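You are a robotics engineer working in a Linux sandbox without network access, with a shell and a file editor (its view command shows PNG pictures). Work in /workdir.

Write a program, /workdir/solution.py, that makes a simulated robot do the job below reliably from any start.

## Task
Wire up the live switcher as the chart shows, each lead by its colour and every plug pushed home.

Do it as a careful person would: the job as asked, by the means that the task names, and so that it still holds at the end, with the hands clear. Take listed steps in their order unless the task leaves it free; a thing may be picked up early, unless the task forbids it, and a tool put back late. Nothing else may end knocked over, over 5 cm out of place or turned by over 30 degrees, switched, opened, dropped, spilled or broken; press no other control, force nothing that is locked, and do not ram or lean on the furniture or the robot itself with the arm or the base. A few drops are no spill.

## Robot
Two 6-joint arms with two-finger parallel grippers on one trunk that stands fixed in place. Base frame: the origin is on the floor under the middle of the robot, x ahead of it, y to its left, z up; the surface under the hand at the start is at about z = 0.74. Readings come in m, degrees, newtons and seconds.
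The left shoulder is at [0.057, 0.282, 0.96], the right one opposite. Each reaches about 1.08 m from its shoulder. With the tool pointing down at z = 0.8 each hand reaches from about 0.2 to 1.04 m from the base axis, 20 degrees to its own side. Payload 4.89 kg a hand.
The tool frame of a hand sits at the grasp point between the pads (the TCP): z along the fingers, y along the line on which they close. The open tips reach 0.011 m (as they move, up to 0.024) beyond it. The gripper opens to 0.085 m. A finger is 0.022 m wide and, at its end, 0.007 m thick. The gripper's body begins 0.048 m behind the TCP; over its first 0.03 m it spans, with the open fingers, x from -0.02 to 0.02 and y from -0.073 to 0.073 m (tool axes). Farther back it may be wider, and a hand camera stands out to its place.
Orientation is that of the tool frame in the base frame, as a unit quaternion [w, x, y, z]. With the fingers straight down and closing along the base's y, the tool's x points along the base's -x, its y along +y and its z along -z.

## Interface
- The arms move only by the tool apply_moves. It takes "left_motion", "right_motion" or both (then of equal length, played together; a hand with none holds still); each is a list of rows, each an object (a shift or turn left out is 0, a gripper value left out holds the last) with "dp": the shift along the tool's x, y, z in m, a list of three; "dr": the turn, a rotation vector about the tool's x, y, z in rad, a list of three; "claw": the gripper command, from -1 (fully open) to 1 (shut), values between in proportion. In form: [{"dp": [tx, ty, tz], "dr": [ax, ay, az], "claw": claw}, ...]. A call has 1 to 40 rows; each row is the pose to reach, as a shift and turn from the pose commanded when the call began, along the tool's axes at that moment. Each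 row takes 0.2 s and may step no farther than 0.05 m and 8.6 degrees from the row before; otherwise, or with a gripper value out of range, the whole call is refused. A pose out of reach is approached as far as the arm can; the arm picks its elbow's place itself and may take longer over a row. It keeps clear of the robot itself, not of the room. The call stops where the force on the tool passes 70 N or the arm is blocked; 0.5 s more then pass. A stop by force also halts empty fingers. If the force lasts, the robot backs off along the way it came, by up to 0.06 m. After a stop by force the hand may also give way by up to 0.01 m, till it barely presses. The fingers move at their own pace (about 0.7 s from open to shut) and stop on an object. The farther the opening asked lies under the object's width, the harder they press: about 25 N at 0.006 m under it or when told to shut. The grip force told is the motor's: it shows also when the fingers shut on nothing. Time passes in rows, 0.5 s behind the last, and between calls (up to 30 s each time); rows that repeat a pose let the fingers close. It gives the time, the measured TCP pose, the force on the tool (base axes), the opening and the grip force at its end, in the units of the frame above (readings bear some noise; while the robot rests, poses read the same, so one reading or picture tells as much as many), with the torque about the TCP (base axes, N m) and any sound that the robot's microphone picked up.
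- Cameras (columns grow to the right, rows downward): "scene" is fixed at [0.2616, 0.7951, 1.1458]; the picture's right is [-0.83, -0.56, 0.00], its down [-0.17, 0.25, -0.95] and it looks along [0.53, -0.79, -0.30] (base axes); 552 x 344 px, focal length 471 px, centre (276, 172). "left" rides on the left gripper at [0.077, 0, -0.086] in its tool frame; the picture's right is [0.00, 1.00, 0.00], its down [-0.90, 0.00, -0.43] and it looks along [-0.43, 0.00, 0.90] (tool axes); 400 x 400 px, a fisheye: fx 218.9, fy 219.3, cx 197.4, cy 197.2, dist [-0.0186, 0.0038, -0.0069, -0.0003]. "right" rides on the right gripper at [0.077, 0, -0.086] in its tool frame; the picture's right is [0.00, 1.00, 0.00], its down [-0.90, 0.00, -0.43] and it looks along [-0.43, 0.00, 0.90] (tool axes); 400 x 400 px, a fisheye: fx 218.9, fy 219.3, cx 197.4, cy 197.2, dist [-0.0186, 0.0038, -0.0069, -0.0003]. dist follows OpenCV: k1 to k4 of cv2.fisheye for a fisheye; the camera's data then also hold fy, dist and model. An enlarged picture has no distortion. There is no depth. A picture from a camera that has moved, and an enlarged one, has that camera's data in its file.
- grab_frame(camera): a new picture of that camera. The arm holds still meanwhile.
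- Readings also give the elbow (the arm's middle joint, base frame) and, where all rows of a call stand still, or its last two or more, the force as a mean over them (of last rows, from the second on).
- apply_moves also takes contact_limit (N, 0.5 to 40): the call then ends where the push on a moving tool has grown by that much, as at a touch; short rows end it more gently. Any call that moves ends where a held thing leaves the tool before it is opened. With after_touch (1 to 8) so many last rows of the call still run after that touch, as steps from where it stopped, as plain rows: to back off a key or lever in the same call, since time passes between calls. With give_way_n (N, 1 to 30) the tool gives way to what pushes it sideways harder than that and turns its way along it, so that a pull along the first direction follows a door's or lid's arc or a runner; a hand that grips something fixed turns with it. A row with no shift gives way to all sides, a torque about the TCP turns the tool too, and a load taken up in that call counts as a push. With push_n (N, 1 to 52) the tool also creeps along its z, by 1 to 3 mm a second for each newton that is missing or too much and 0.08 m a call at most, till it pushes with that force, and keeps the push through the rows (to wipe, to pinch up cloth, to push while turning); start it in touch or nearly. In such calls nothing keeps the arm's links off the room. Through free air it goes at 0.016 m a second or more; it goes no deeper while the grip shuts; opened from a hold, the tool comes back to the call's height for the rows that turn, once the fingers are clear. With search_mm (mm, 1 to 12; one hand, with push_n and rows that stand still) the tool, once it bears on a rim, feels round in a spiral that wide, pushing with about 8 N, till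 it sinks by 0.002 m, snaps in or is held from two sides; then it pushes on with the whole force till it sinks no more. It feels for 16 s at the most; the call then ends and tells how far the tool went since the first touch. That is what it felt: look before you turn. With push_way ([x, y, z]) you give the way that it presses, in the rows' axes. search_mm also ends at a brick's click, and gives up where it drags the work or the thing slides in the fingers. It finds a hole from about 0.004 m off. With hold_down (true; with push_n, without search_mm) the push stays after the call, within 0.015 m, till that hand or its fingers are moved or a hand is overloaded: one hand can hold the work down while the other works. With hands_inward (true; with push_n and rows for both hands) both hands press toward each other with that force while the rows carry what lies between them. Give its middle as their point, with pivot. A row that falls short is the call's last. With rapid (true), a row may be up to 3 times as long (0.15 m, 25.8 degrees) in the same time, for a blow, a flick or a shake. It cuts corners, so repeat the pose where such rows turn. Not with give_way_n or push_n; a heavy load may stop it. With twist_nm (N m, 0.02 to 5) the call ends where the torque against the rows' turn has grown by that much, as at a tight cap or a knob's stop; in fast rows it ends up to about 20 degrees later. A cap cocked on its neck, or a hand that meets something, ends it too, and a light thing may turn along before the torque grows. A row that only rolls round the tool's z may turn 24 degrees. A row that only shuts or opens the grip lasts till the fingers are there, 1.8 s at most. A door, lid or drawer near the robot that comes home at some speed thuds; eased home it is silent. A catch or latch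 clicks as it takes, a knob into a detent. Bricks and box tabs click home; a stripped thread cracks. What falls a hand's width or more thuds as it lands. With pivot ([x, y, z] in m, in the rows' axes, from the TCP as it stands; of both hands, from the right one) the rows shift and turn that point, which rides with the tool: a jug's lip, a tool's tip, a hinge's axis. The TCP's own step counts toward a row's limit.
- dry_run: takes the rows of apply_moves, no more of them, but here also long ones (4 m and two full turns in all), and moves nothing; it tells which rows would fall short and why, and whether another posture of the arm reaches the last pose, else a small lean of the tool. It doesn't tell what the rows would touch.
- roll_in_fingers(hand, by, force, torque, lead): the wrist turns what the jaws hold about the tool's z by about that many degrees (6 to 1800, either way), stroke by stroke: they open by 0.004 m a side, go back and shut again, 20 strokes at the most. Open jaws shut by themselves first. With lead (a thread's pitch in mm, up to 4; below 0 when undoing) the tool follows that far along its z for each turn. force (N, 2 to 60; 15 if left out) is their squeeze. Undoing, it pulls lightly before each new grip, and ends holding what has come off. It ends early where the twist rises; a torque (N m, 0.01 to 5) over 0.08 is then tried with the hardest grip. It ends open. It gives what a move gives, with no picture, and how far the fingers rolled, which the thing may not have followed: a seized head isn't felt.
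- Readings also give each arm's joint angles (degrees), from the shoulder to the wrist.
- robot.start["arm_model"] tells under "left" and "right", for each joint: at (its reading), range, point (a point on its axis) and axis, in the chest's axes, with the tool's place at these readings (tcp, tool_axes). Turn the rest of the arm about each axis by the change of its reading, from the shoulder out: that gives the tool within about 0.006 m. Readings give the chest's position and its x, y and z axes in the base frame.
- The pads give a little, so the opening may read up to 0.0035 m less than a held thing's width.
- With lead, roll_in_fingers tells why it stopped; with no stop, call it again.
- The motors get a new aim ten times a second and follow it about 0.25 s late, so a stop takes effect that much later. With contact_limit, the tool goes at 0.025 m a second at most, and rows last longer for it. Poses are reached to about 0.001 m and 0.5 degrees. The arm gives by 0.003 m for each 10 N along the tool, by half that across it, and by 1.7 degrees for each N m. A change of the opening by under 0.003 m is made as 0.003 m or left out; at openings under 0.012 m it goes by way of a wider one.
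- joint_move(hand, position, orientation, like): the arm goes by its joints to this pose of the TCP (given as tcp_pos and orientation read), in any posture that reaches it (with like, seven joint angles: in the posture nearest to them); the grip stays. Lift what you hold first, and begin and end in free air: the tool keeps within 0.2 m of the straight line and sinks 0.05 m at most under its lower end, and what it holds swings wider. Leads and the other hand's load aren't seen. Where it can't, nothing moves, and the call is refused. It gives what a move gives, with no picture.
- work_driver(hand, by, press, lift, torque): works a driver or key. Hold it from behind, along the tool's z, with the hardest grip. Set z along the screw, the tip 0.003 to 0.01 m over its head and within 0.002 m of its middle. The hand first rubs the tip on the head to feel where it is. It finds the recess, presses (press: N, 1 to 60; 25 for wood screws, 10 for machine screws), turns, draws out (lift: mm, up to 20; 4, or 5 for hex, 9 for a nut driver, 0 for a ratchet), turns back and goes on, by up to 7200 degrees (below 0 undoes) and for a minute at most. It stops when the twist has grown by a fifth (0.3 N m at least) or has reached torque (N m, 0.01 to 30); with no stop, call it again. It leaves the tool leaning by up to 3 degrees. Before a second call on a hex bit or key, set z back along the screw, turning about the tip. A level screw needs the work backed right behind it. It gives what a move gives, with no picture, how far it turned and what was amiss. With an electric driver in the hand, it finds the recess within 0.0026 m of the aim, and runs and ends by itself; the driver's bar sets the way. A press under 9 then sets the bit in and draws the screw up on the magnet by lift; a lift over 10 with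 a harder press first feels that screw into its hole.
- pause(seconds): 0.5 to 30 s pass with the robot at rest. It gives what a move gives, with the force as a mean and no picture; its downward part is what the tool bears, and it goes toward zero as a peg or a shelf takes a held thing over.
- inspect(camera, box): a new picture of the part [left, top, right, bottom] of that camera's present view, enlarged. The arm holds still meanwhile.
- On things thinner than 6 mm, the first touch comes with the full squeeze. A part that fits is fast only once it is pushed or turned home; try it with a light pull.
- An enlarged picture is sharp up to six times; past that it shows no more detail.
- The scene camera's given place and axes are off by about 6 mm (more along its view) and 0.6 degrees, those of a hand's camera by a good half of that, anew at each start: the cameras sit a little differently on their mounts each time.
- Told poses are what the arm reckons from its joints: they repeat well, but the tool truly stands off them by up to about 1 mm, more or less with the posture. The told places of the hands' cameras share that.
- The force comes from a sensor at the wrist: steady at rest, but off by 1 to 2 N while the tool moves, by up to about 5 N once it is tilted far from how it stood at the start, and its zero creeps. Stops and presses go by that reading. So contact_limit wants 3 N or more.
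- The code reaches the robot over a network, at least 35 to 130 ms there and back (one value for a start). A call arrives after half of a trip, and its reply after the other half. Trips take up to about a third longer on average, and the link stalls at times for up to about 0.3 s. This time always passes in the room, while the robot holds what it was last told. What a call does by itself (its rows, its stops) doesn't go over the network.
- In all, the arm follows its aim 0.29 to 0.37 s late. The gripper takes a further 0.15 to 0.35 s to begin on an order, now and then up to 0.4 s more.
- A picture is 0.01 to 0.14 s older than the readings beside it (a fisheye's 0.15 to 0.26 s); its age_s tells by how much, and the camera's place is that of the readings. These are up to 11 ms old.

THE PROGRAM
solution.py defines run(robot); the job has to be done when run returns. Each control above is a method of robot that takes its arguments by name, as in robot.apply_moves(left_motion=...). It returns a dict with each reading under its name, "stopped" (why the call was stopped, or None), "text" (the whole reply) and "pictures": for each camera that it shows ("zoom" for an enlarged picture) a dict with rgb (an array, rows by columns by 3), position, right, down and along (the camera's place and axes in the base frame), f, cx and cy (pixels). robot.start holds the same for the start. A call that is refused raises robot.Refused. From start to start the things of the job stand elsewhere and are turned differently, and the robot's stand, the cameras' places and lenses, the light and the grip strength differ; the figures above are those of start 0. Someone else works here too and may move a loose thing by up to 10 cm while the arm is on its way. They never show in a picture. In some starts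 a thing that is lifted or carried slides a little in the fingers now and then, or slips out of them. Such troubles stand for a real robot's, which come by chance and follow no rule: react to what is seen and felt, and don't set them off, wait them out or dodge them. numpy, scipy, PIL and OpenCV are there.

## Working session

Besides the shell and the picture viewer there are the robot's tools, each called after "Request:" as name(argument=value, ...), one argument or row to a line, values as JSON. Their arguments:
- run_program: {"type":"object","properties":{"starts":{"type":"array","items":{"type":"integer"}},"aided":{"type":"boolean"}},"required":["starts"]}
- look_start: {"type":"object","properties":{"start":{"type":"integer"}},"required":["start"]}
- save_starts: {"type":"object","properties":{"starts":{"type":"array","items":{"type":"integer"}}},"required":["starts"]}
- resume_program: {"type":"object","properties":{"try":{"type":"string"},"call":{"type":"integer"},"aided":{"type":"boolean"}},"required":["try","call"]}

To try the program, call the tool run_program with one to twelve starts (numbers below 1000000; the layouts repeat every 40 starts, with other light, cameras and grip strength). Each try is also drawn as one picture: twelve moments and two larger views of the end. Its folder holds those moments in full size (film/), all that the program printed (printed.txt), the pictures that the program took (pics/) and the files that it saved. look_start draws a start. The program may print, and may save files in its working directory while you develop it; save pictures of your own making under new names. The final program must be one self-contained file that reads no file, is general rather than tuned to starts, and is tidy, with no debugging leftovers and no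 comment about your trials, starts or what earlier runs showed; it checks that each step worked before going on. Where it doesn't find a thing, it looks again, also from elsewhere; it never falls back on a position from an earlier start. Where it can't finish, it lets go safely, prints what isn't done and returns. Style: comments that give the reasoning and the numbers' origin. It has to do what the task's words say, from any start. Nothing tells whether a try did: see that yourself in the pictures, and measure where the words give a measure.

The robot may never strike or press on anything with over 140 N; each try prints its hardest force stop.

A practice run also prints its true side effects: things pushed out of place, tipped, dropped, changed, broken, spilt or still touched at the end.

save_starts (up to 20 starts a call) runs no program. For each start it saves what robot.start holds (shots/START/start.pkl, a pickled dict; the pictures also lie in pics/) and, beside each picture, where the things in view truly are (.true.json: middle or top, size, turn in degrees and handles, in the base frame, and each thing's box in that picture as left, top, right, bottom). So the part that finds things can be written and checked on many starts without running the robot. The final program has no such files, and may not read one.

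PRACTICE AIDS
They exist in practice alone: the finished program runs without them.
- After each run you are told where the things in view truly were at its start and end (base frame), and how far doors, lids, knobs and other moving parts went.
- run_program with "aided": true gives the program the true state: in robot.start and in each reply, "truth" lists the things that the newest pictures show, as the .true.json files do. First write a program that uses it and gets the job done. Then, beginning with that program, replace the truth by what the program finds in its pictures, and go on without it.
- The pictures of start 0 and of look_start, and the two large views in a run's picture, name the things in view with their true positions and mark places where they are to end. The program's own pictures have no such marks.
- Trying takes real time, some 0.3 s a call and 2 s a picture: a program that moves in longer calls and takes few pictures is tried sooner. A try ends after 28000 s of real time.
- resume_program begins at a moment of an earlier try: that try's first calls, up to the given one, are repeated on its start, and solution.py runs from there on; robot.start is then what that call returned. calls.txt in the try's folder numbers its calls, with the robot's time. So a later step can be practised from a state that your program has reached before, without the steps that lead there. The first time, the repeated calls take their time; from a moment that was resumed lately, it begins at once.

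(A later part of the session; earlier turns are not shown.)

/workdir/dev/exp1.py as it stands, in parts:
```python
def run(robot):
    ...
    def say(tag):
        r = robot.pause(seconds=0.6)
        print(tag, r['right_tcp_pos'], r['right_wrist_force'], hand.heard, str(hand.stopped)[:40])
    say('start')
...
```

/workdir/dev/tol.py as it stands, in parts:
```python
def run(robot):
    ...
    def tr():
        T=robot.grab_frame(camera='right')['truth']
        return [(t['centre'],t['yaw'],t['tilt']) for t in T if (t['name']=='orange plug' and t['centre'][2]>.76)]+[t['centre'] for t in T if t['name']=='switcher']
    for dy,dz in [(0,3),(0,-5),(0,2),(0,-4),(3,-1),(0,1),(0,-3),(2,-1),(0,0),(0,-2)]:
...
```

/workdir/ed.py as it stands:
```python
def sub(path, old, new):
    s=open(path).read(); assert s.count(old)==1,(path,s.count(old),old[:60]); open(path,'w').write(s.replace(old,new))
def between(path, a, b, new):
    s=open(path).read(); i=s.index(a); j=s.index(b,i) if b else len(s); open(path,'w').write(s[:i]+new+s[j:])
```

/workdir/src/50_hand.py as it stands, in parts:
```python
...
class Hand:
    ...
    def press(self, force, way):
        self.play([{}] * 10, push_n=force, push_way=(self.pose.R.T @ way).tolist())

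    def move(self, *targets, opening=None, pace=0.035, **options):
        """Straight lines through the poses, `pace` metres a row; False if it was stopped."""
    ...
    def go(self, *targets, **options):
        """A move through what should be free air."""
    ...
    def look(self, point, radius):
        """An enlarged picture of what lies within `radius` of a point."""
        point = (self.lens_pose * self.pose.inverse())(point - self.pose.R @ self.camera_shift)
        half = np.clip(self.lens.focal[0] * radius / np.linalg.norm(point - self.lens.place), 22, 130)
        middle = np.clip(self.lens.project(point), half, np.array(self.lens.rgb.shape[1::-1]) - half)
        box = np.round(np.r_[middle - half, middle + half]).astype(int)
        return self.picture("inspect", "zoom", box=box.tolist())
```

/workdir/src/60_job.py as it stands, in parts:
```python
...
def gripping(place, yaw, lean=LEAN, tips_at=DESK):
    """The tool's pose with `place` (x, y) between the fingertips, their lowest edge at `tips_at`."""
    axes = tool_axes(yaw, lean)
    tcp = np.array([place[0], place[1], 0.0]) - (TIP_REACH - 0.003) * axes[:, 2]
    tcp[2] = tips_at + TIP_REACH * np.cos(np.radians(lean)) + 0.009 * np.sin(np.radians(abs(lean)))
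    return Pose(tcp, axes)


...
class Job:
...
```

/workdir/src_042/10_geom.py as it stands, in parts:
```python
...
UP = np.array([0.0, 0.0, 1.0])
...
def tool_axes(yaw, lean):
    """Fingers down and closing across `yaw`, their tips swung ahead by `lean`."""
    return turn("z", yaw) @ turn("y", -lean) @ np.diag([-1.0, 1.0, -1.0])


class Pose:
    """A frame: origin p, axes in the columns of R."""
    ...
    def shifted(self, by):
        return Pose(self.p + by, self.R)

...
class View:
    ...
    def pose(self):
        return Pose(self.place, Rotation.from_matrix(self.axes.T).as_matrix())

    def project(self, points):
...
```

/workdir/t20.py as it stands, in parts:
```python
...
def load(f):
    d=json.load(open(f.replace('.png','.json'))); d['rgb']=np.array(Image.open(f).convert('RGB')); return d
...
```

View /workdir/runs/048_start39/pics/000_scene.png

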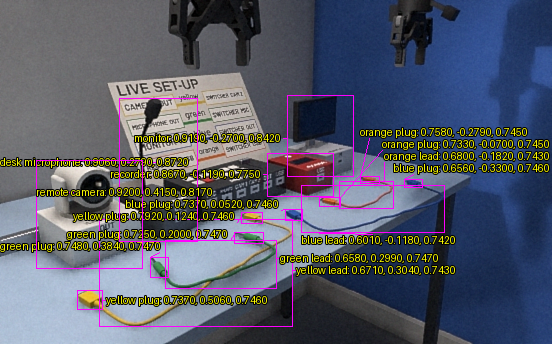

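```bash
cd /workdir; ls runs | grep -E '^04[4-7]'; ls runs/047_start39 runs/047_start39/film 2>/dev/null | head -40; sed -n 255,402p src/60_job.py
```

```text
044_start14
044_start20039
044_start26
044_start39
044_start66
044_start79
045_start119
045_start14
045_start159
045_start20039
045_start26
045_start39
045_start54
045_start79
046_start119
046_start14
046_start159
046_start20039
046_start39
046_start79
047_start119
047_start159
047_start199
047_start239
047_start39
047_start79
runs/047_start39:
calls.txt
film
film.png
log.txt
pics
printed.txt
solution.py
views.pkl

runs/047_start39/film:
00_0s.png
01_24s.png
02_63s.png
03_90s.png
04_119s.png
05_152s.png
06_219s.png
07_277s.png
08_342s.png
09_425s.png
10_590s.png
11_684s.png
    def choose(self, pairs):
        """The pair to do next. The weights, in metres of way, only rank the reasons against each other."""
        def out_of_reach():
            return {socket.name for _, socket, plug in pairs if plug and not self.plan_grasp(plug, socket.kind)}

        def cost(pair):
            colour, socket, plug = pair
            socket.plugged = True
            buried = out_of_reach() - stuck - {socket.name}
            socket.plugged = False
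            other_stuck = bool(stuck & set(self.leads[colour])) and socket.name not in stuck
            return ((np.linalg.norm(plug.p - socket.pose.p) if plug else 0.4)
                    + 2 * self.span(colour)             # long leads then pass round the short ones' loops
                    + 0.7 * len(buried)                 # plugs that would end up under this one
                    # A stiff cord pushes its other plug along, which does harm in the crowd at the switcher.
                    + 1.0 * (socket.name in DEVICES)
                    + 1.8 * other_stuck                 # drawing a plug clear is easier with both ends loose
                    + 0.15 * self.tries[socket.name])

        stuck = out_of_reach()
        return min(pairs, key=cost)

    # ------------------------------------------------------------ taking and moving a plug

    def plan_hand(self, place, yaw, opening):
        """The tool's pose with its fingers on the desk round a place, or None if it has no room there."""
        # Loose plugs are known exactly and give way, so they need no margin.
        neighbours = [(plug, 0.005 - kind.length / 2, kind.length / 2 - 0.005, kind.width / 2 - 0.005, 0)
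                      for plug, kind in self.loose if np.linalg.norm((plug.p - place)[:2]) > 0.01]
        tools = (gripping(place, yaw, lean) for lean in (LEAN, 25, 35) if abs(yaw) < MOST_YAW)
        return next((tool for tool in tools if self.room_for(tool, opening, neighbours) > 0.004), None)

    def plan_grasp(self, plug, kind):
        return self.plan_hand(plug([-0.002, 0, 0]), plug.yaw, kind.width + PLAY)

    def last_resort(self, socket):
        """After three failures at a socket, a doubtful grip is tried rather than refused."""
        return self.tries[socket.name] > 3

    def pinch(self, hand, tool, width, more=0.002):
        """Feels for the desk, and shuts the jaws just above it on a thing of this width.

        Gives False if the fingers stood on a cord, and so hold only the thing's top.
        """
        hand.carry(tool.shifted(0.04 * UP))
        hand.move(tool.shifted(-0.003 * UP), pace=0.005, contact_limit=4)
        short = hand.pose.p[2] - tool.p[2]
        if short > CORD + 0.0015:
            raise Trouble(f"the fingers met something {short:.3f} m above the desk")
        hand.move(tool.shifted((short + 0.0012) * UP))
        hand.grip(0)
        if not -0.0035 < hand.gap - width < more:      # the pads give, so the opening reads short
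            raise Trouble(f"the jaws shut to {hand.gap:.4f} m instead of {width:.4f} m")
        return short < CORD - 0.0015

    def pick(self, hand, colour, kind, plug):
        """Takes hold of a lying plug; gives its pose in the tool's frame, and whether the grip is deep."""
        self.travel(hand, self.plan_grasp(plug, kind).shifted(0.085 * UP), kind.width + PLAY)
        plug, share = find_plug(hand.look(plug.p, 0.055), colour, kind, plug.p)
        tool = self.plan_grasp(plug, kind)
        if share < 0.5:
            raise Trouble(f"the {colour} plug isn't where it was")
        if tool is None:
            raise Trouble(f"there is no room for the fingers round the {colour} plug")
        deep = self.pinch(hand, tool, kind.width)
        # Shutting has centred the plug and lined it up with the pads.
        held = hand.pose.inverse() * plug
        tipped = np.degrees(np.arctan2(held.R[2, 0], -held.R[0, 0]))
        return Pose(held.p * [1, 0, 1], turn("y", tipped) @ np.diag([-1.0, 1.0, -1.0])), deep

    def lift_free(self, hand, colour, socket, grasped):
        """Lifts a held plug. If another cord comes up on it, puts it back and gives False.

        Such a cord would be carried to the socket and prise its own plug out.
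        """
        lying = hand.pose
        hand.carry(Pose([*lying.p[:2], DESK + CARRY_HEIGHT], lying.R))
        view = hand.look(hand.pose(grasped([0.01, 0, 0])), 0.04)
        if covered_length(view, colour, socket.kind, hand.pose * grasped) < CORD / 2 or self.last_resort(socket):
            return True
        hand.move(lying, pace=0.005, contact_limit=4)
        self.let_go(hand)
        return False

    def cord_hold(self, view, colour, near):
        """The stretch of a lying cord nearest to a place that a hand has room for, and the tool's pose there."""
        def cost(spot, crowding):
            failures = sum(np.linalg.norm(spot.p - place) < 0.02 for place in self.failed_holds)
            return np.linalg.norm(spot.p - near) + crowding + 0.1 * failures, spot

        plugged = [socket.pose.p for socket in self.ends(colour) if socket.plugged]
        # The open fingers span 0.034 m; failing that, no other cord may be between the pads.
        options = [cost(spot, crowding) for clear, crowding in ((0.034, 0), (0.018, 0.15))
                   for spot in cord_spots(view, colour, clear)]
        for _, spot in sorted(options, key=lambda option: option[0]):
            # Near a plugged end the cord hangs in the air.
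            if self.on_free_desk(spot.p) and all(np.linalg.norm(spot.p - p) > 0.11 for p in plugged):
                tool = self.plan_hand(spot.p, spot.yaw, 0.02)
                if tool:
                    return spot, tool
        raise Trouble(f"the {colour} cord can't be taken either")

    def free_place(self, view, colour, socket):
        """A place on the desk before a socket with room for the hand and the least of other leads round it."""
        others = other_leads(view, colour)
        patch = grid(np.arange(-0.03, 0.03, 0.001), np.arange(-0.025, 0.025, 0.001), [0.0])

        def cost(offset):
            place = socket.pose(offset + [-0.085, 0, socket.kind.height / 2 - SOCKET_HEIGHT])
            # A plug that is laid down by its cord ends up to 0.01 m and 15 degrees off.
            cramped = np.mean([not self.plan_grasp(Pose(place + [0.01, 0, 0], turn("z", yaw)), socket.kind)
                               for yaw in (-15, 0, 15)])
            return cramped + view.look_up(others, place + patch).mean() + 0.7 * np.linalg.norm(offset), place

        offsets = grid([0, -0.02, -0.04, -0.06], np.arange(-0.045, 0.05, 0.015), [0.0]).reshape(-1, 3)
        return min(map(cost, offsets), key=lambda option: option[0])[1]

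    def set_aside(self, hand, colour, socket, grasped):
        """Puts a held plug down at a free place, where it can be taken better."""
        hand.carry(*self.route(hand.pose, before_socket(socket, grasped), CARRY_HEIGHT)[:-1])
        down = Pose(self.free_place(hand.look_around(), colour, socket)) * grasped.inverse()
        hand.carry(Pose([*down.p[:2], hand.pose.p[2]], down.R))
        hand.move(down.shifted(0.001 * UP), pace=0.005, contact_limit=4)
        self.let_go(hand)

    def pull_clear(self, hand, colour, socket, plug, back=0.0):
        """Brings a plug that is hidden or can't be taken to a free place, by its cord.

        It is first drawn `back` by so much, out from under what lies on it.
        """
        near = plug([-socket.kind.length / 2 - BOOT - 0.013, 0, 0]) if plug else socket.pose.p
        self.travel(hand, Pose([self.middle[0] - 0.14, near[1], DESK + 0.22], tool_axes(0, LEAN)))
        view = hand.look_around()
        place, (spot, tool) = self.free_place(view, colour, socket), self.cord_hold(view, colour, near)
        self.travel(hand, tool.shifted(0.085 * UP), 0.02)
        try:
            spot, tool = self.cord_hold(hand.look(spot.p, 0.06), colour, near)
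            hand.go(tool.shifted(0.085 * UP))
            self.pinch(hand, tool, CORD, more=0.004)        # the boot may be between the pads
        except Trouble:
            self.failed_holds.append(spot.p)
            raise
        # An unseen plug is taken to lie under something, a little farther along the cord.
        plug = Pose(plug.p, turn("z", plug.yaw)) if plug else spot * Pose([0.05, 0, 0])
        # The cord keeps its bend, so the plug goes with the hand as if it were held: over the plugged
        # cords to its place, and turned toward the devices as far as the wrist goes.
        spin = np.clip(spot.yaw - plug.yaw, -MOST_YAW, MOST_YAW) - spot.yaw
        grasped, start = plug.inverse() * hand.pose, plug([-back, 0, 0])
```

Request:
save_starts(
  starts=[30,31,32,33,34,35,36,37,38,39],
)

```text
shots/30: start.pkl, pics/000_scene.true.json, pics/000_right.true.json, pics/000_left.true.json
shots/31: start.pkl, pics/000_scene.true.json, pics/000_right.true.json, pics/000_left.true.json
shots/32: start.pkl, pics/000_scene.true.json, pics/000_right.true.json, pics/000_left.true.json
shots/33: start.pkl, pics/000_scene.true.json, pics/000_right.true.json, pics/000_left.true.json
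shots/34: start.pkl, pics/000_scene.true.json, pics/000_right.true.json, pics/000_left.true.json
shots/35: start.pkl, pics/000_scene.true.json, pics/000_right.true.json, pics/000_left.true.json
shots/36: start.pkl, pics/000_scene.true.json, pics/000_right.true.json, pics/000_left.true.json
shots/37: start.pkl, pics/000_scene.true.json, pics/000_right.true.json, pics/000_left.true.json
shots/38: start.pkl, pics/000_scene.true.json, pics/000_right.true.json, pics/000_left.true.json
shots/39: start.pkl, pics/000_scene.true.json, pics/000_right.true.json, pics/000_left.true.json
```

```bash
cd /workdir; python3 - <<'E'
import json,glob
for s in range(40):
    T={}
    for f in glob.glob(f'shots/{s}/pics/*.true.json'):
        d=json.load(open(f))
        d=d if isinstance(d,list) else d.get('things',d)
        for t in d:
            if 'plug' in t['name'] or 'lead' in t['name']: continue
            T[t['name']]=t
    if s==39:
        for t in T.values(): print(t)
    print(s,'; '.join(f"{n[:8]} {t['centre'][0]:.3f} {t['centre'][1]:.3f} {t['yaw']}" for n,t in sorted(T.items())))
E
```

```text
0 desk mic 0.897 0.172 -86.0; monitor 0.919 -0.370 -90.0; recorder 0.909 -0.223 -92.0; remote c 0.920 0.315 -90.0
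1 desk mic 0.902 0.286 -92.0; monitor 0.919 -0.270 -90.0; remote c 0.920 0.411 -90.0
2 recorder 0.953 -0.317 -91.0
3 monitor 0.920 -0.420 -90.0; recorder 0.920 -0.275 -90.0
4 desk mic 0.913 0.234 -91.0; remote c 0.920 0.365 -90.0
5 desk mic 0.888 0.173 -88.0; monitor 0.919 -0.370 -90.0; recorder 0.913 -0.222 -89.0; remote c 0.919 0.307 -88.0
6 desk mic 0.920 0.280 -90.0; remote c 0.920 0.415 -90.0; switcher 0.920 0.080 -90.0
7 monitor 0.920 -0.420 -90.0; recorder 0.920 -0.275 -90.0
8 monitor 0.969 -0.420 -90.0
9 desk mic 0.920 0.180 -90.0; monitor 0.919 -0.370 -90.0; recorder 0.919 -0.225 -90.0; remote c 0.920 0.315 -90.0
10 monitor 0.919 -0.370 -90.0; recorder 0.885 -0.218 -91.0; remote c 0.920 0.315 -90.0
11 remote c 0.970 0.215 -90.0
12 recorder 0.894 -0.269 -88.0
13 
14 monitor 0.956 -0.431 -91.0; recorder 0.967 -0.273 -89.0
15 
16 
17 monitor 0.906 -0.374 -90.0; recorder 0.919 -0.225 -90.0; remote c 0.917 0.321 -89.0
18 monitor 0.919 -0.370 -90.0; recorder 0.919 -0.225 -90.0
19 desk mic 0.885 0.133 -84.0
20 monitor 0.969 -0.420 -90.0
21 monitor 0.902 -0.425 -92.0; recorder 0.919 -0.275 -90.0; switcher 0.919 -0.070 -90.0
22 desk mic 0.916 0.175 -85.0; remote c 0.920 0.315 -90.0
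23 recorder 0.919 -0.275 -90.0
24 monitor 0.970 -0.420 -90.0
25 desk mic 0.895 0.221 -91.0; remote c 0.918 0.375 -87.0
26 monitor 0.919 -0.370 -90.0; recorder 0.882 -0.221 -87.0; remote c 0.918 0.310 -90.0
27 monitor 0.908 -0.388 -98.0; recorder 0.919 -0.225 -90.0
28 desk mic 0.911 0.181 -87.0; remote c 0.920 0.315 -90.0; switcher 0.919 -0.020 -90.0
29 monitor 0.904 -0.429 -94.0; recorder 0.919 -0.275 -90.0
30 desk mic 0.911 0.181 -94.0; monitor 0.906 -0.375 -91.0; recorder 0.919 -0.225 -90.0; remote c 0.920 0.315 -90.0
31 monitor 0.969 -0.420 -90.0; recorder 0.969 -0.275 -90.0
32 monitor 0.960 -0.379 -96.0; recorder 0.963 -0.223 -91.0
33 desk mic 0.895 0.179 -83.0; remote c 0.918 0.322 -89.0
34 desk mic 0.910 0.172 -92.0; remote c 0.920 0.315 -90.0
35 monitor 0.969 -0.420 -90.0; recorder 0.969 -0.275 -90.0
36 monitor 0.965 -0.427 -94.0; recorder 0.969 -0.275 -90.0
37 desk mic 0.920 0.180 -90.0; remote c 0.920 0.315 -90.0; switcher 0.919 -0.020 -90.0
38 
{'name': 'recorder', 'centre': [0.867, -0.119, 0.775], 'size': [0.1, 0.139, 0.071], 'yaw': -92.0, 'tilt': 0, 'foot_top_z': [0.74, 0.811], 'box': [15, 203, 61, 261]}
{'name': 'monitor', 'centre': [0.919, -0.27, 0.842], 'size': [0.176, 0.139, 0.205], 'yaw': -90.0, 'tilt': 0, 'foot_top_z': [0.74, 0.945], 'box': [-32, 213, 46, 302]}
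{'name': 'desk microphone', 'centre': [0.906, 0.279, 0.872], 'size': [0.085, 0.139, 0.265], 'yaw': -84.0, 'tilt': 0, 'foot_top_z': [0.74, 1.005], 'box': [156, 218, 203, 328]}
{'name': 'remote camera', 'centre': [0.92, 0.415, 0.817], 'size': [0.13, 0.139, 0.154], 'yaw': -90.0, 'tilt': 0, 'foot_top_z': [0.74, 0.894], 'box': [209, 224, 270, 309]}
39 desk mic 0.906 0.279 -84.0; monitor 0.919 -0.270 -90.0; recorder 0.867 -0.119 -92.0; remote c 0.920 0.415 -90.0
```

View /workdir/runs/047_start39/film.png

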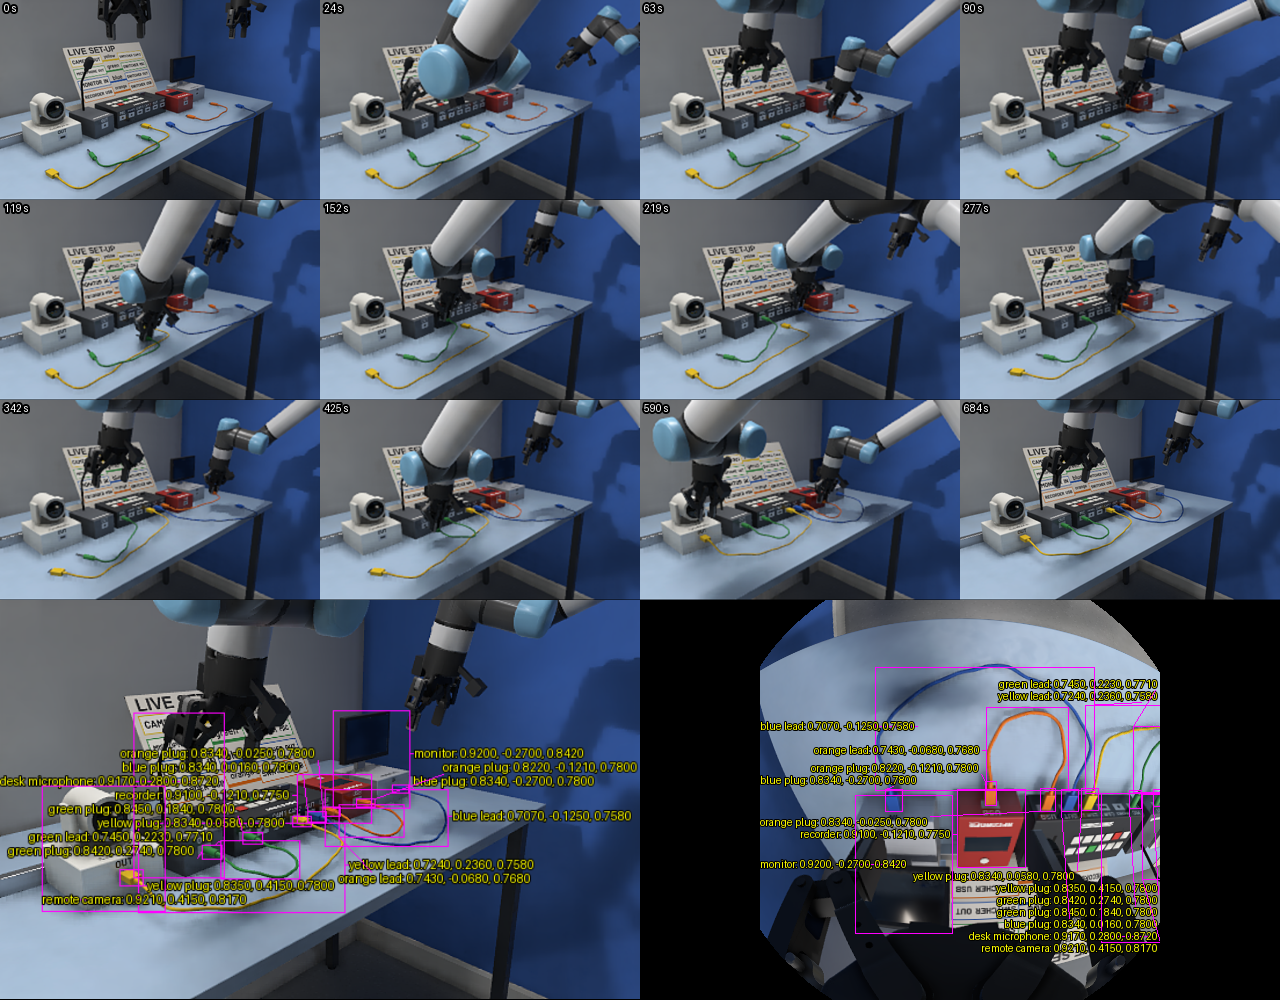

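```bash
cd /workdir; tail -5 runs/047_start39/calls.txt; cat build.py; sed -n 1,60p src/10_geom.py | grep -n "def \|class "; grep -n "def tool_axes" -A8 src/10_geom.py
cat > dev/drag.py <<'E'


# ---- development only: can the fingertips drag a device by its top?
def run(robot):
    job = Job(robot); hand = job.hands[1]
    def truth():
        r = robot.grab_frame(camera="scene")
        return [(t['name'], t['centre'], t['yaw']) for t in r['truth'] if t['name'] in ('recorder', 'orange plug')]
    print(truth())
    way = np.array([1.0, 0, 0])
    for force in (10, 20, 30):
        c = np.array(truth()[[t[0] for t in truth()].index('recorder')][1])
        tool = gripping([c[0] - 0.07 + 0.02, c[1]], 0, 0, tips_at=0.811)
        hand.go(Pose([tool.p[0], tool.p[1], 0.92], tool.R), tool.shifted(0.02 * UP), opening=0)
        hand.move(tool.shifted(-0.005 * UP), pace=0.002, contact_limit=4)
        print('touch', (hand.pose.p - tool.p).round(4))
        hand.press(force, -UP)
        before = hand.pose
        hand.move(hand.pose.shifted(-0.012 * way), pace=0.002, push_n=force)
        r = robot.pause(seconds=0.5)
        print(force, (hand.pose.p - before.p).round(4), r['right_wrist_force'], hand.stopped)
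        hand.move(hand.pose.shifted(0.03 * UP))
        print(truth())
    hand.move(hand.pose.shifted(0.1 * UP))
E
python3 build.py dev/drag.py
```

```text
363 673.8 s apply_moves
364 673.9 s inspect
365 673.9 s inspect
366 679.4 s apply_moves
367 683.9 s apply_moves
import sys,glob
# usage: build.py [devfile...]  -> solution.py
parts=[open(f).read() for f in sorted(glob.glob('src/*.py'))]+[open(f).read() for f in sys.argv[1:]]
open('solution.py','w').write(''.join(parts))
compile(open('solution.py').read(),'solution.py','exec')
17:def turn(axis, degrees):
21:def tool_axes(yaw, lean):
26:class Pose:
29:    def __init__(self, p, R=np.eye(3)):
32:    def __call__(self, points):
35:    def __mul__(self, other):
38:    def inverse(self):
41:    def shifted(self, by):
44:    def nudged(self, six):
49:    def yaw(self):
53:def gap_between(a, b):
58:def grid(*ranges):
21:def tool_axes(yaw, lean):
22-    """Fingers down and closing across `yaw`, their tips swung ahead by `lean`."""
23-    return turn("z", yaw) @ turn("y", -lean) @ np.diag([-1.0, 1.0, -1.0])
24-
25-
26-class Pose:
27-    """A frame: origin p, axes in the columns of R."""
28-
29-    def __init__(self, p, R=np.eye(3)):
```

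Request:
resume_program(
  try="047_start39",
  call=367,
  aided=true,
)

```text
start 39: the program crashed; ended at 684 s after 0 calls; force stops 0; side effects: none; picture: runs/050_start39/film.png
truly, at the start (base frame, m): yellow lead middle [0.671, 0.304, 0.743]; yellow plug middle [0.737, 0.506, 0.746], turned -85.0 degrees; yellow plug middle [0.792, 0.124, 0.746], turned -80.0 degrees; green lead middle [0.658, 0.299, 0.747]; green plug middle [0.748, 0.384, 0.747], turned -104.0 degrees; green plug middle [0.725, 0.2, 0.747], turned -87.0 degrees; blue lead middle [0.601, -0.118, 0.742]; blue plug middle [0.737, 0.052, 0.746], turned -102.0 degrees; blue plug middle [0.656, -0.33, 0.746], turned -102.0 degrees; orange lead middle [0.68, -0.182, 0.743]; orange plug middle [0.733, -0.07, 0.745], turned -83.0 degrees; orange plug middle [0.758, -0.279, 0.745], turned -83.0 degrees; recorder middle [0.867, -0.119, 0.775], turned -92.0 degrees; monitor middle [0.919, -0.27, 0.842], turned -90.0 degrees; desk microphone middle [0.906, 0.279, 0.872], turned -84.0 degrees; remote camera middle [0.92, 0.415, 0.817], turned -90.0 degrees
truly, at the end (base frame, m): yellow lead middle [0.724, 0.236, 0.758]; yellow plug middle [0.835, 0.415, 0.78], turned -90.0 degrees; yellow plug middle [0.834, 0.058, 0.78], turned -90.0 degrees; green lead middle [0.745, 0.223, 0.771]; green plug middle [0.842, 0.274, 0.78], turned -86.0 degrees; green plug middle [0.845, 0.184, 0.78], turned -89.0 degrees; blue lead middle [0.707, -0.125, 0.758]; blue plug middle [0.834, 0.016, 0.78], turned -90.0 degrees; blue plug middle [0.834, -0.27, 0.78], turned -90.0 degrees; orange lead middle [0.743, -0.068, 0.768]; orange plug middle [0.834, -0.025, 0.78], turned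 -91.0 degrees; orange plug middle [0.822, -0.121, 0.78], turned -86.0 degrees; recorder middle [0.91, -0.121, 0.775], turned -91.0 degrees; desk microphone middle [0.917, 0.28, 0.872], turned -86.0 degrees; remote camera middle [0.921, 0.415, 0.817], turned -90.0 degrees; monitor middle [0.92, -0.27, 0.842], turned -90.0 degrees
Traceback (most recent call last):
  File "solution.py", line 1369, in run
    job = Job(robot); hand = job.hands[1]
  File "solution.py", line 750, in __init__
    self.hands = [Hand(robot, "left"), Hand(robot, "right")]
                  ~~~~^^^^^^^^^^^^^^^
  File "solution.py", line 618, in __init__
    self.lens, self.lens_pose = View(robot.start["pictures"][side]), self.pose
                                     ~~~~~~~~~~~~~~~~~~~~~~~^^^^^^
KeyError: 'left'
```

```bash
cd /workdir; python3 - <<'E'
from ed import sub
sub('dev/drag.py', "    job = Job(robot); hand = job.hands[1]\n", "    robot.start['pictures'] = {s: robot.grab_frame(camera=s)['pictures'][s] for s in ('left', 'right')}\n    job = Job(robot); hand = job.hands[1]\n")
E
python3 build.py dev/drag.py
```

```text
(no output)
```

Request:
resume_program(
  try="047_start39",
  call=367,
  aided=true,
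)

```text
start 39: the program ran to its end; ended at 729 s after 31 calls; force stops 0; side effects: none; picture: runs/051_start39/film.png
truly, at the start (base frame, m): yellow lead middle [0.671, 0.304, 0.743]; yellow plug middle [0.737, 0.506, 0.746], turned -85.0 degrees; yellow plug middle [0.792, 0.124, 0.746], turned -80.0 degrees; green lead middle [0.658, 0.299, 0.747]; green plug middle [0.748, 0.384, 0.747], turned -104.0 degrees; green plug middle [0.725, 0.2, 0.747], turned -87.0 degrees; blue lead middle [0.601, -0.118, 0.742]; blue plug middle [0.737, 0.052, 0.746], turned -102.0 degrees; blue plug middle [0.656, -0.33, 0.746], turned -102.0 degrees; orange lead middle [0.68, -0.182, 0.743]; orange plug middle [0.733, -0.07, 0.745], turned -83.0 degrees; orange plug middle [0.758, -0.279, 0.745], turned -83.0 degrees; recorder middle [0.867, -0.119, 0.775], turned -92.0 degrees; monitor middle [0.919, -0.27, 0.842], turned -90.0 degrees; desk microphone middle [0.906, 0.279, 0.872], turned -84.0 degrees; remote camera middle [0.92, 0.415, 0.817], turned -90.0 degrees
truly, at the end (base frame, m): yellow lead middle [0.724, 0.236, 0.758]; yellow plug middle [0.835, 0.415, 0.78], turned -90.0 degrees; yellow plug middle [0.834, 0.058, 0.78], turned -90.0 degrees; green lead middle [0.745, 0.223, 0.771]; green plug middle [0.842, 0.274, 0.78], turned -86.0 degrees; green plug middle [0.845, 0.184, 0.78], turned -89.0 degrees; blue lead middle [0.707, -0.125, 0.758]; blue plug middle [0.834, 0.016, 0.78], turned -90.0 degrees; blue plug middle [0.834, -0.27, 0.78], turned -90.0 degrees; orange lead middle [0.743, -0.071, 0.767]; orange plug middle [0.834, -0.025, 0.78], turned -91.0 degrees; orange plug middle [0.822, -0.122, 0.78], turned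 -83.0 degrees; recorder middle [0.91, -0.121, 0.775], turned -91.0 degrees; monitor middle [0.92, -0.27, 0.842], turned -90.0 degrees; switcher middle [0.921, 0.08, 0.78], turned -90.0 degrees; desk microphone middle [0.917, 0.28, 0.872], turned -86.0 degrees
[('orange plug', [0.834, -0.025, 0.78], -91.0), ('orange plug', [0.822, -0.121, 0.78], -86.0), ('recorder', [0.91, -0.121, 0.775], -91.0)]
touch [-0.     -0.0004 -0.0028]
10 [-0.0095 -0.0004  0.0001] [6.1, -0.1, 9.2] None
[('orange plug', [0.834, -0.025, 0.78], -91.0), ('orange plug', [0.822, -0.122, 0.78], -84.0), ('recorder', [0.91, -0.121, 0.775], -91.0)]
touch [-0.0001 -0.0003 -0.0029]
20 [-0.007  -0.0002  0.0002] [9.9, -0.4, 20.0] None
[('orange plug', [0.834, -0.025, 0.78], -91.0), ('orange plug', [0.822, -0.122, 0.78], -83.0), ('recorder', [0.91, -0.121, 0.775], -91.0)]
touch [ 0.0001 -0.0002 -0.0028]
30 [-0.0054 -0.0004  0.0001] [13.3, -0.8, 29.7] None
[('orange plug', [0.834, -0.025, 0.78], -91.0), ('orange plug', [0.822, -0.122, 0.78], -83.0), ('recorder', [0.91, -0.121, 0.775], -91.0)]
```

```bash
cd /workdir; cat > dev/drag.py <<'E'


# ---- development only: a look behind the recorder
def run(robot):
    robot.start['pictures'] = {s: robot.grab_frame(camera=s)['pictures'][s] for s in ('left', 'right')}
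    job = Job(robot); hand = job.hands[1]
    hand.go(Pose([0.75, -0.12, 1.05], tool_axes(0, 15)), Pose([0.98, -0.12, 1.0], tool_axes(0, 25)), opening=0.085)
    v = hand.look([1.0, -0.15, 0.8], 0.16)
    img = np.ascontiguousarray(v.rgb.astype(np.uint8)[..., ::-1])
    import pickle; d = dict(v.__dict__); pickle.dump(d, open('behind.pkl', 'wb'))
    for z, col in ((0.74, (0, 255, 0)), (0.811, (0, 255, 255))):
        for x in (0.98, 1.0, 1.02, 1.04, 1.06):
            for y in (-0.07, -0.17):
                u = v.project(np.array([x, y, z])); cv2.circle(img, tuple(int(a) for a in u), 2, col, -1)
    cv2.imwrite('behind.png', img)
    hand.go(Pose([0.85, -0.05, 1.0], tool_axes(-50, 40)))
    v = hand.look([0.98, -0.17, 0.83], 0.16)
    cv2.imwrite('behind2.png', v.rgb.astype(np.uint8)[..., ::-1])
E
python3 build.py dev/drag.py; head -12 src/00_head.py
```

```text
"""Wires up the live switcher as its chart shows.

The hands' cameras find the sockets and read their labels and the chart. Then, one plug at a time,
the desk is surveyed, a plug is taken from above, plug and hole are sighted in one picture, the face
is felt for, and the plug is pushed until its latch snaps. In the end every plug is looked at again.

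The cameras give no depth, so things are placed by their known sizes and heights. Lengths are in
metres, angles in degrees unless they are spreads of a fit, and all poses are in the base frame
unless it says otherwise.
"""
```

Request:
resume_program(
  try="047_start39",
  call=367,
  aided=true,
)

```text
start 39: the program ran to its end; ended at 691 s after 7 calls; force stops 0; side effects: none; picture: runs/052_start39/film.png
truly, at the start (base frame, m): yellow lead middle [0.671, 0.304, 0.743]; yellow plug middle [0.737, 0.506, 0.746], turned -85.0 degrees; yellow plug middle [0.792, 0.124, 0.746], turned -80.0 degrees; green lead middle [0.658, 0.299, 0.747]; green plug middle [0.748, 0.384, 0.747], turned -104.0 degrees; green plug middle [0.725, 0.2, 0.747], turned -87.0 degrees; blue lead middle [0.601, -0.118, 0.742]; blue plug middle [0.737, 0.052, 0.746], turned -102.0 degrees; blue plug middle [0.656, -0.33, 0.746], turned -102.0 degrees; orange lead middle [0.68, -0.182, 0.743]; orange plug middle [0.733, -0.07, 0.745], turned -83.0 degrees; orange plug middle [0.758, -0.279, 0.745], turned -83.0 degrees; recorder middle [0.867, -0.119, 0.775], turned -92.0 degrees; monitor middle [0.919, -0.27, 0.842], turned -90.0 degrees; desk microphone middle [0.906, 0.279, 0.872], turned -84.0 degrees; remote camera middle [0.92, 0.415, 0.817], turned -90.0 degrees
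truly, at the end (base frame, m): yellow lead middle [0.724, 0.236, 0.758]; yellow plug middle [0.835, 0.415, 0.78], turned -90.0 degrees; yellow plug middle [0.834, 0.058, 0.78], turned -90.0 degrees; green lead middle [0.745, 0.223, 0.771]; green plug middle [0.842, 0.274, 0.78], turned -86.0 degrees; green plug middle [0.845, 0.184, 0.78], turned -89.0 degrees; blue lead middle [0.707, -0.125, 0.758]; blue plug middle [0.834, 0.016, 0.78], turned -90.0 degrees; blue plug middle [0.834, -0.27, 0.78], turned -90.0 degrees; orange lead middle [0.743, -0.068, 0.768]; orange plug middle [0.834, -0.025, 0.78], turned -91.0 degrees; orange plug middle [0.822, -0.121, 0.78], turned -86.0 degrees; recorder middle [0.91, -0.121, 0.775], turned -91.0 degrees; switcher middle [0.921, 0.08, 0.78], turned -90.0 degrees; desk microphone middle [0.917, 0.28, 0.872], turned -86.0 degrees; remote camera middle [0.921, 0.415, 0.817], turned -90.0 degrees
```

```bash
cd /workdir; python3 - <<'E'
import cv2, numpy as np
a=[cv2.resize(cv2.imread(f'runs/052_start39/{n}.png'),(640,640)) for n in ('behind','behind2')]
cv2.imwrite('v/a.png',np.hstack(a))
E
```

```text
(no output)
```

View /workdir/v/a.png

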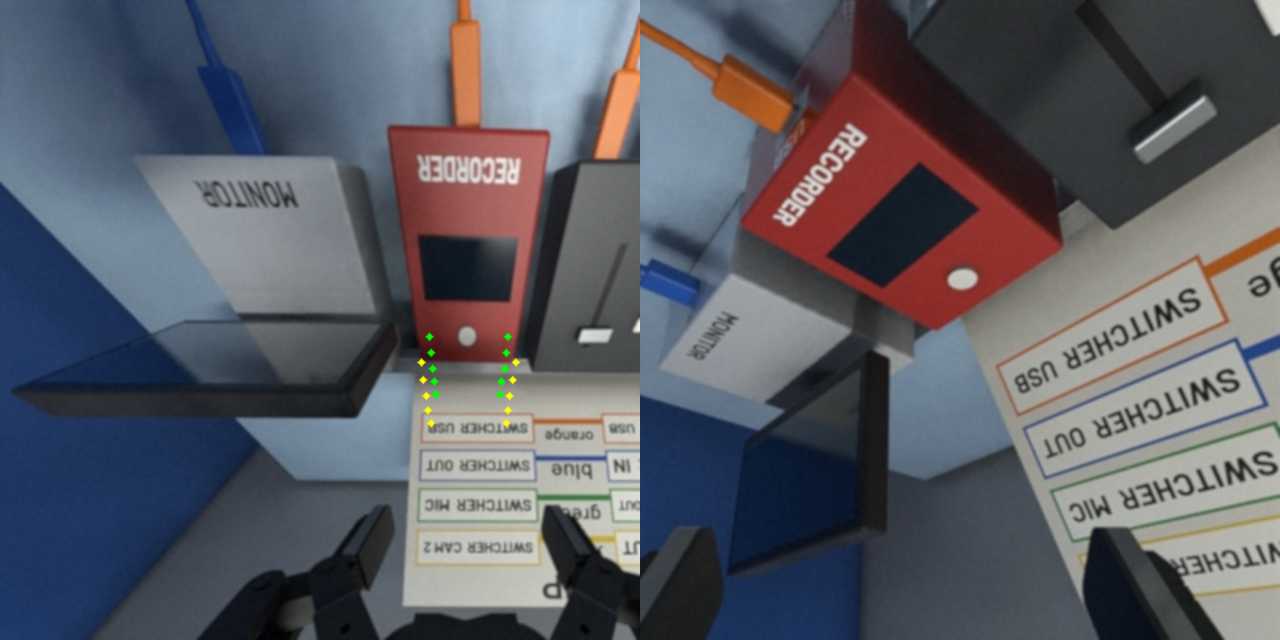

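```bash
cd /workdir; for r in runs/04[4-7]_start{39,79,119,159,199,239,20039}; do [ -f $r/log.txt ] && { echo == $r; awk '/CHOOSE orange RECORDER/{f=1} f&&/touch|call|PLUGGED|STUCK|MISSED|DRAWN/{print} f&&/PLUGGED|STUCK/{exit}' $r/log.txt | cut -c1-200; }; done 2>/dev/null | head -120
```

```text
== runs/044_start39
[203 t=340]   touch [ 1.5  0.3 -0.4]
[206 t=346]   touch [ 2.5 -0.2 -0.6]
[207 t=349]   call {'push_n': 20} [0.779, -0.1154, 0.8021] [-9.6, 0.1, -0.2] None ['heard: snap']
[207 t=349]   PLUGGED RECORDER USB (0.8031 -0.1165 0.7800) [14.4  0.7 -0.4] 0.6deg
== runs/045_start39
[209 t=334]   touch [ 0.6 -0.2 -0.3]
[212 t=340]   touch [ 2.7 -0.  -0.7]
[213 t=343]   call {'push_n': 20} [0.7804, -0.1152, 0.8021] [-11.4, 0.1, 0.4] None ['heard: snap']
[213 t=343]   PLUGGED RECORDER USB (0.8030 -0.1158 0.7800) [15.2  0.7 -0.5] 0.8deg
== runs/046_start39
[207 t=336]   touch [ 1.2  0.2 -0. ]
[210 t=342]   touch [ 3.  -0.1 -0.8]
[211 t=345]   call {'push_n': 20} [0.7826, -0.1158, 0.8021] [-6.2, -0.2, -1.2] None []
[212 t=348]   call {'push_n': 26} [0.8071, -0.1168, 0.8023] [-7.1, -0.6, -2.1] None []
[213 t=350]   call {'push_n': 32} [0.8292, -0.1183, 0.8028] [-29.5, -5.9, 2.2] None ['heard: snap']
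[214 t=353]   call {'push_n': 1} [0.8286, -0.1183, 0.8021] [-1.0, -3.5, -2.6] None []
[216 t=359] DRAWN BACK RECORDER USB 0.0159 (0.8319 -0.1179 0.7803) None
[216 t=359]   PLUGGED RECORDER USB (0.8319 -0.1179 0.7803) [43.   0.2 -0.6] 0.6deg
== runs/047_start39
[214 t=359]   touch [0.9 0.  0.3]
[217 t=365]   touch [ 2.6  0.1 -0.8]
[218 t=367]   call {'push_n': 20} [0.7837, -0.116, 0.8016] [-8.0, 0.3, -1.4] None []
[219 t=370]   call {'push_n': 26} [0.8075, -0.1174, 0.8017] [-7.2, -1.2, -2.0] None []
[220 t=373]   call {'push_n': 32} [0.8293, -0.1192, 0.8021] [-29.7, -6.7, 2.3] None ['heard: snap']
[221 t=376]   call {'push_n': 1} [0.8285, -0.1192, 0.8015] [-2.1, -2.7, -2.9] None []
[223 t=379] DRAWN BACK RECORDER USB 0.0101 (0.8414 -0.1197 0.7800) None
[223 t=379]   PLUGGED RECORDER USB (0.8414 -0.1197 0.7800) [52.1 -0.7 -0.8] 0.3deg
== runs/044_start79
[216 t=333]   touch [0.1 0.2 0.1]
[219 t=339]   touch [ 3.1 -0.2 -0.8]
[220 t=342]   call {'push_n': 20} [0.7821, -0.1169, 0.8016] [-8.6, -0.6, -1.7] None []
[221 t=344]   call {'push_n': 26} [0.8065, -0.1176, 0.8017] [-8.3, -0.3, -1.3] None []
[222 t=347]   call {'push_n': 32} [0.8284, -0.1195, 0.8019] [-30.0, -6.5, 1.4] None ['heard: snap']
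[223 t=350]   call {'push_n': 1} [0.8278, -0.1198, 0.8014] [-1.5, -4.0, -3.8] None []
[225 t=360] DRAWN BACK RECORDER USB (0.8024 -0.1174 0.7805) None
[225 t=360]   PLUGGED RECORDER USB (0.8024 -0.1174 0.7805) [15.  -0.4 -0.4] 0.9deg
== runs/045_start79
[212 t=327]   touch [ 0.4 -0.4 -0.3]
[215 t=333]   touch [ 3.4 -0.3 -1.1]
[216 t=335]   call {'push_n': 20} [0.7816, -0.1161, 0.8014] [-10.0, -0.7, -0.6] None []
[217 t=338]   call {'push_n': 26} [0.8056, -0.1178, 0.8014] [-6.9, -0.3, -3.1] None ['heard: snap']
[217 t=338]   PLUGGED RECORDER USB (0.8279 -0.1186 0.7800) [40.6 -0.3 -0.7] 0.4deg
== runs/046_start79
[210 t=329]   touch [0.5 0.3 0.2]
[213 t=335]   touch [ 2.1 -0.1 -0.7]
[214 t=338]   call {'push_n': 20} [0.7825, -0.1166, 0.8015] [-6.5, -0.7, -3.1] None []
[215 t=341]   call {'push_n': 26} [0.8088, -0.1178, 0.8018] [-7.1, -0.2, -3.7] None []
[216 t=343]   call {'push_n': 32} [0.8293, -0.1205, 0.8021] [-29.8, -7.7, 0.5] None ['heard: snap']
[217 t=346]   call {'push_n': 1} [0.8285, -0.1197, 0.8016] [-1.8, -4.0, -4.4] None []
[219 t=352] DRAWN BACK RECORDER USB 0.0167 (0.8310 -0.1201 0.7801) None
[219 t=352]   PLUGGED RECORDER USB (0.8310 -0.1201 0.7801) [43.2 -0.7 -0.6] 0.5deg
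== runs/047_start79
[211 t=335]   touch [-0.2 -0.2  0.2]
[214 t=341]   touch [ 2.3  0.1 -1.4]
[215 t=344]   call {'push_n': 20} [0.78, -0.1165, 0.8012] [-7.9, -0.3, -1.4] None []
[216 t=346]   call {'push_n': 26} [0.804, -0.1178, 0.8015] [-7.7, -0.7, -2.3] None []
[217 t=349]   call {'push_n': 32} [0.8284, -0.1202, 0.8015] [-25.8, -5.6, 0.7] None ['heard: snap']
[218 t=352]   call {'push_n': 1} [0.8279, -0.1202, 0.8011] [-0.8, -3.8, -3.1] None []
[220 t=355] DRAWN BACK RECORDER USB 0.0104 (0.8407 -0.1206 0.7800) None
[220 t=355]   PLUGGED RECORDER USB (0.8407 -0.1206 0.7800) [51.8 -1.  -0.9] 0.4deg
== runs/045_start119
[206 t=342]   touch [ 1.4  0.1 -0.4]
[209 t=348]   touch [ 2.3 -0.1 -0.5]
[210 t=350]   call {'push_n': 20} [0.7798, -0.1156, 0.8014] [-7.2, -1.0, 1.1] None ['heard: snap']
[210 t=350]   PLUGGED RECORDER USB (0.8042 -0.1162 0.7800) [17.4  0.2 -0.2] 0.5deg
== runs/046_start119
[199 t=338]   touch [ 1.  -0.1 -0.2]
[202 t=344]   touch [ 2.4  0.1 -0.5]
[203 t=347]   call {'push_n': 20} [0.7807, -0.1155, 0.8013] [-7.5, -0.7, 1.4] None ['heard: snap']
[203 t=347]   PLUGGED RECORDER USB (0.8045 -0.1161 0.7800) [17.9  0.4 -0.2] 0.5deg
== runs/047_start119
[215 t=368]   touch [ 2.   0.5 -0.4]
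[218 t=374]   touch [ 2.5  0.  -0.3]
[219 t=377]   call {'push_n': 20} [0.7804, -0.1154, 0.8014] [-6.6, -0.5, 1.4] None ['heard: snap']
[219 t=377]   PLUGGED RECORDER USB (0.8051 -0.1164 0.7800) [18.   0.3  0.1] 0.5deg
== runs/045_start159
[220 t=340]   touch [ 1.  -0.4  0.5]
[223 t=346]   touch [ 2.5 -0.5 -0.4]
[224 t=349]   call {'push_n': 20} [0.7793, -0.1158, 0.8016] [-9.4, 0.3, 0.2] None ['heard: snap']
[224 t=349]   PLUGGED RECORDER USB (0.8018 -0.1166 0.7800) [14.2  0.1 -0.4] 0.6deg
== runs/046_start159
[212 t=337]   touch [ 0.8 -0.9 -0.3]
[215 t=343]   touch [ 2.7 -0.3 -0.8]
[216 t=346]   call {'push_n': 20} [0.781, -0.1156, 0.8018] [-7.6, 1.7, 0.0] None []
[217 t=349]   call {'push_n': 26} [0.8034, -0.1167, 0.8017] [-8.6, 1.4, -0.1] None ['heard: snap']
[217 t=349]   PLUGGED RECORDER USB (0.8259 -0.1176 0.7800) [38.2  0.  -0.5] 0.4deg
== runs/047_start159
[216 t=342]   touch [ 0.3 -0.5  0. ]
[219 t=348]   touch [ 1.5 -0.1 -1.1]
[220 t=350]   call {'push_n': 20} [0.78, -0.1157, 0.8017] [-12.1, 0.1, 1.3] None ['heard: snap']
[220 t=350]   PLUGGED RECORDER USB (0.8021 -0.1165 0.7800) [14.6  0.5 -0.7] 0.6deg
== runs/047_start199
[210 t=348]   touch [-0.2 -0.4  0.5]
[213 t=354]   touch [ 3.   0.  -0.4]
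[214 t=357]   call {'push_n': 20} [0.7824, -0.1161, 0.8016] [-7.6, 0.5, 1.9] None ['heard: snap']
[214 t=357]   PLUGGED RECORDER USB (0.8053 -0.1170 0.7800) [18.1  0.6 -0.4] 0.5deg
== runs/047_start239
[201 t=345]   touch [ 0.7 -0.2  0.2]
[204 t=351]   touch [ 2.7  0.2 -0.3]
[205 t=354]   call {'push_n': 20} [0.7825, -0.115, 0.802] [-8.7, 2.7, -0.1] None []
[206 t=357]   call {'push_n': 26} [0.8075, -0.1162, 0.8021] [-7.4, 0.6, -1.0] None []
[207 t=360]   call {'push_n': 32} [0.8285, -0.1183, 0.8023] [-28.1, -4.8, 2.3] None ['heard: snap']
[208 t=362]   call {'push_n': 1} [0.8279, -0.1183, 0.8017] [0.2, -0.8, -3.6] None []
[210 t=366] DRAWN BACK RECORDER USB 0.0103 (0.8406 -0.1188 0.7800) None
[210 t=366]   PLUGGED RECORDER USB (0.8406 -0.1188 0.7800) [51.2 -0.6 -0.3] 0.5deg
== runs/044_start20039
[207 t=337]   touch [-0.   0.4  0.6]
[210 t=343]   touch [ 2.2  0.2 -0.8]
[211 t=346]   call {'push_n': 20} [0.7855, -0.1161, 0.8022] [-6.6, -0.9, -0.7] None []
[212 t=348]   call {'push_n': 26} [0.8108, -0.1172, 0.8019] [-5.8, -0.6, -1.5] None []
[213 t=351]   call {'push_n': 32} [0.8299, -0.12, 0.8019] [-23.7, -6.1, 2.0] None ['heard: snap']
[214 t=354]   call {'push_n': 1} [0.8289, -0.1194, 0.8016] [-1.1, -4.2, -2.6] None []
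[216 t=364] DRAWN BACK RECORDER USB (0.8031 -0.1185 0.7803) None
[216 t=364]   PLUGGED RECORDER USB (0.8031 -0.1185 0.7803) [15.8 -1.1 -0.9] 0.2deg
== runs/045_start20039
[205 t=337]   touch [ 1.1 -0.1  0.2]
[208 t=343]   touch [ 2.9  0.1 -0.6]
[209 t=346]   call {'push_n': 20} [0.7824, -0.1153, 0.8024] [-8.3, 0.1, 1.8] None ['heard: snap']
[209 t=346]   PLUGGED RECORDER USB (0.8053 -0.1158 0.7800) [17.8  0.5 -0.4] 0.7deg
```

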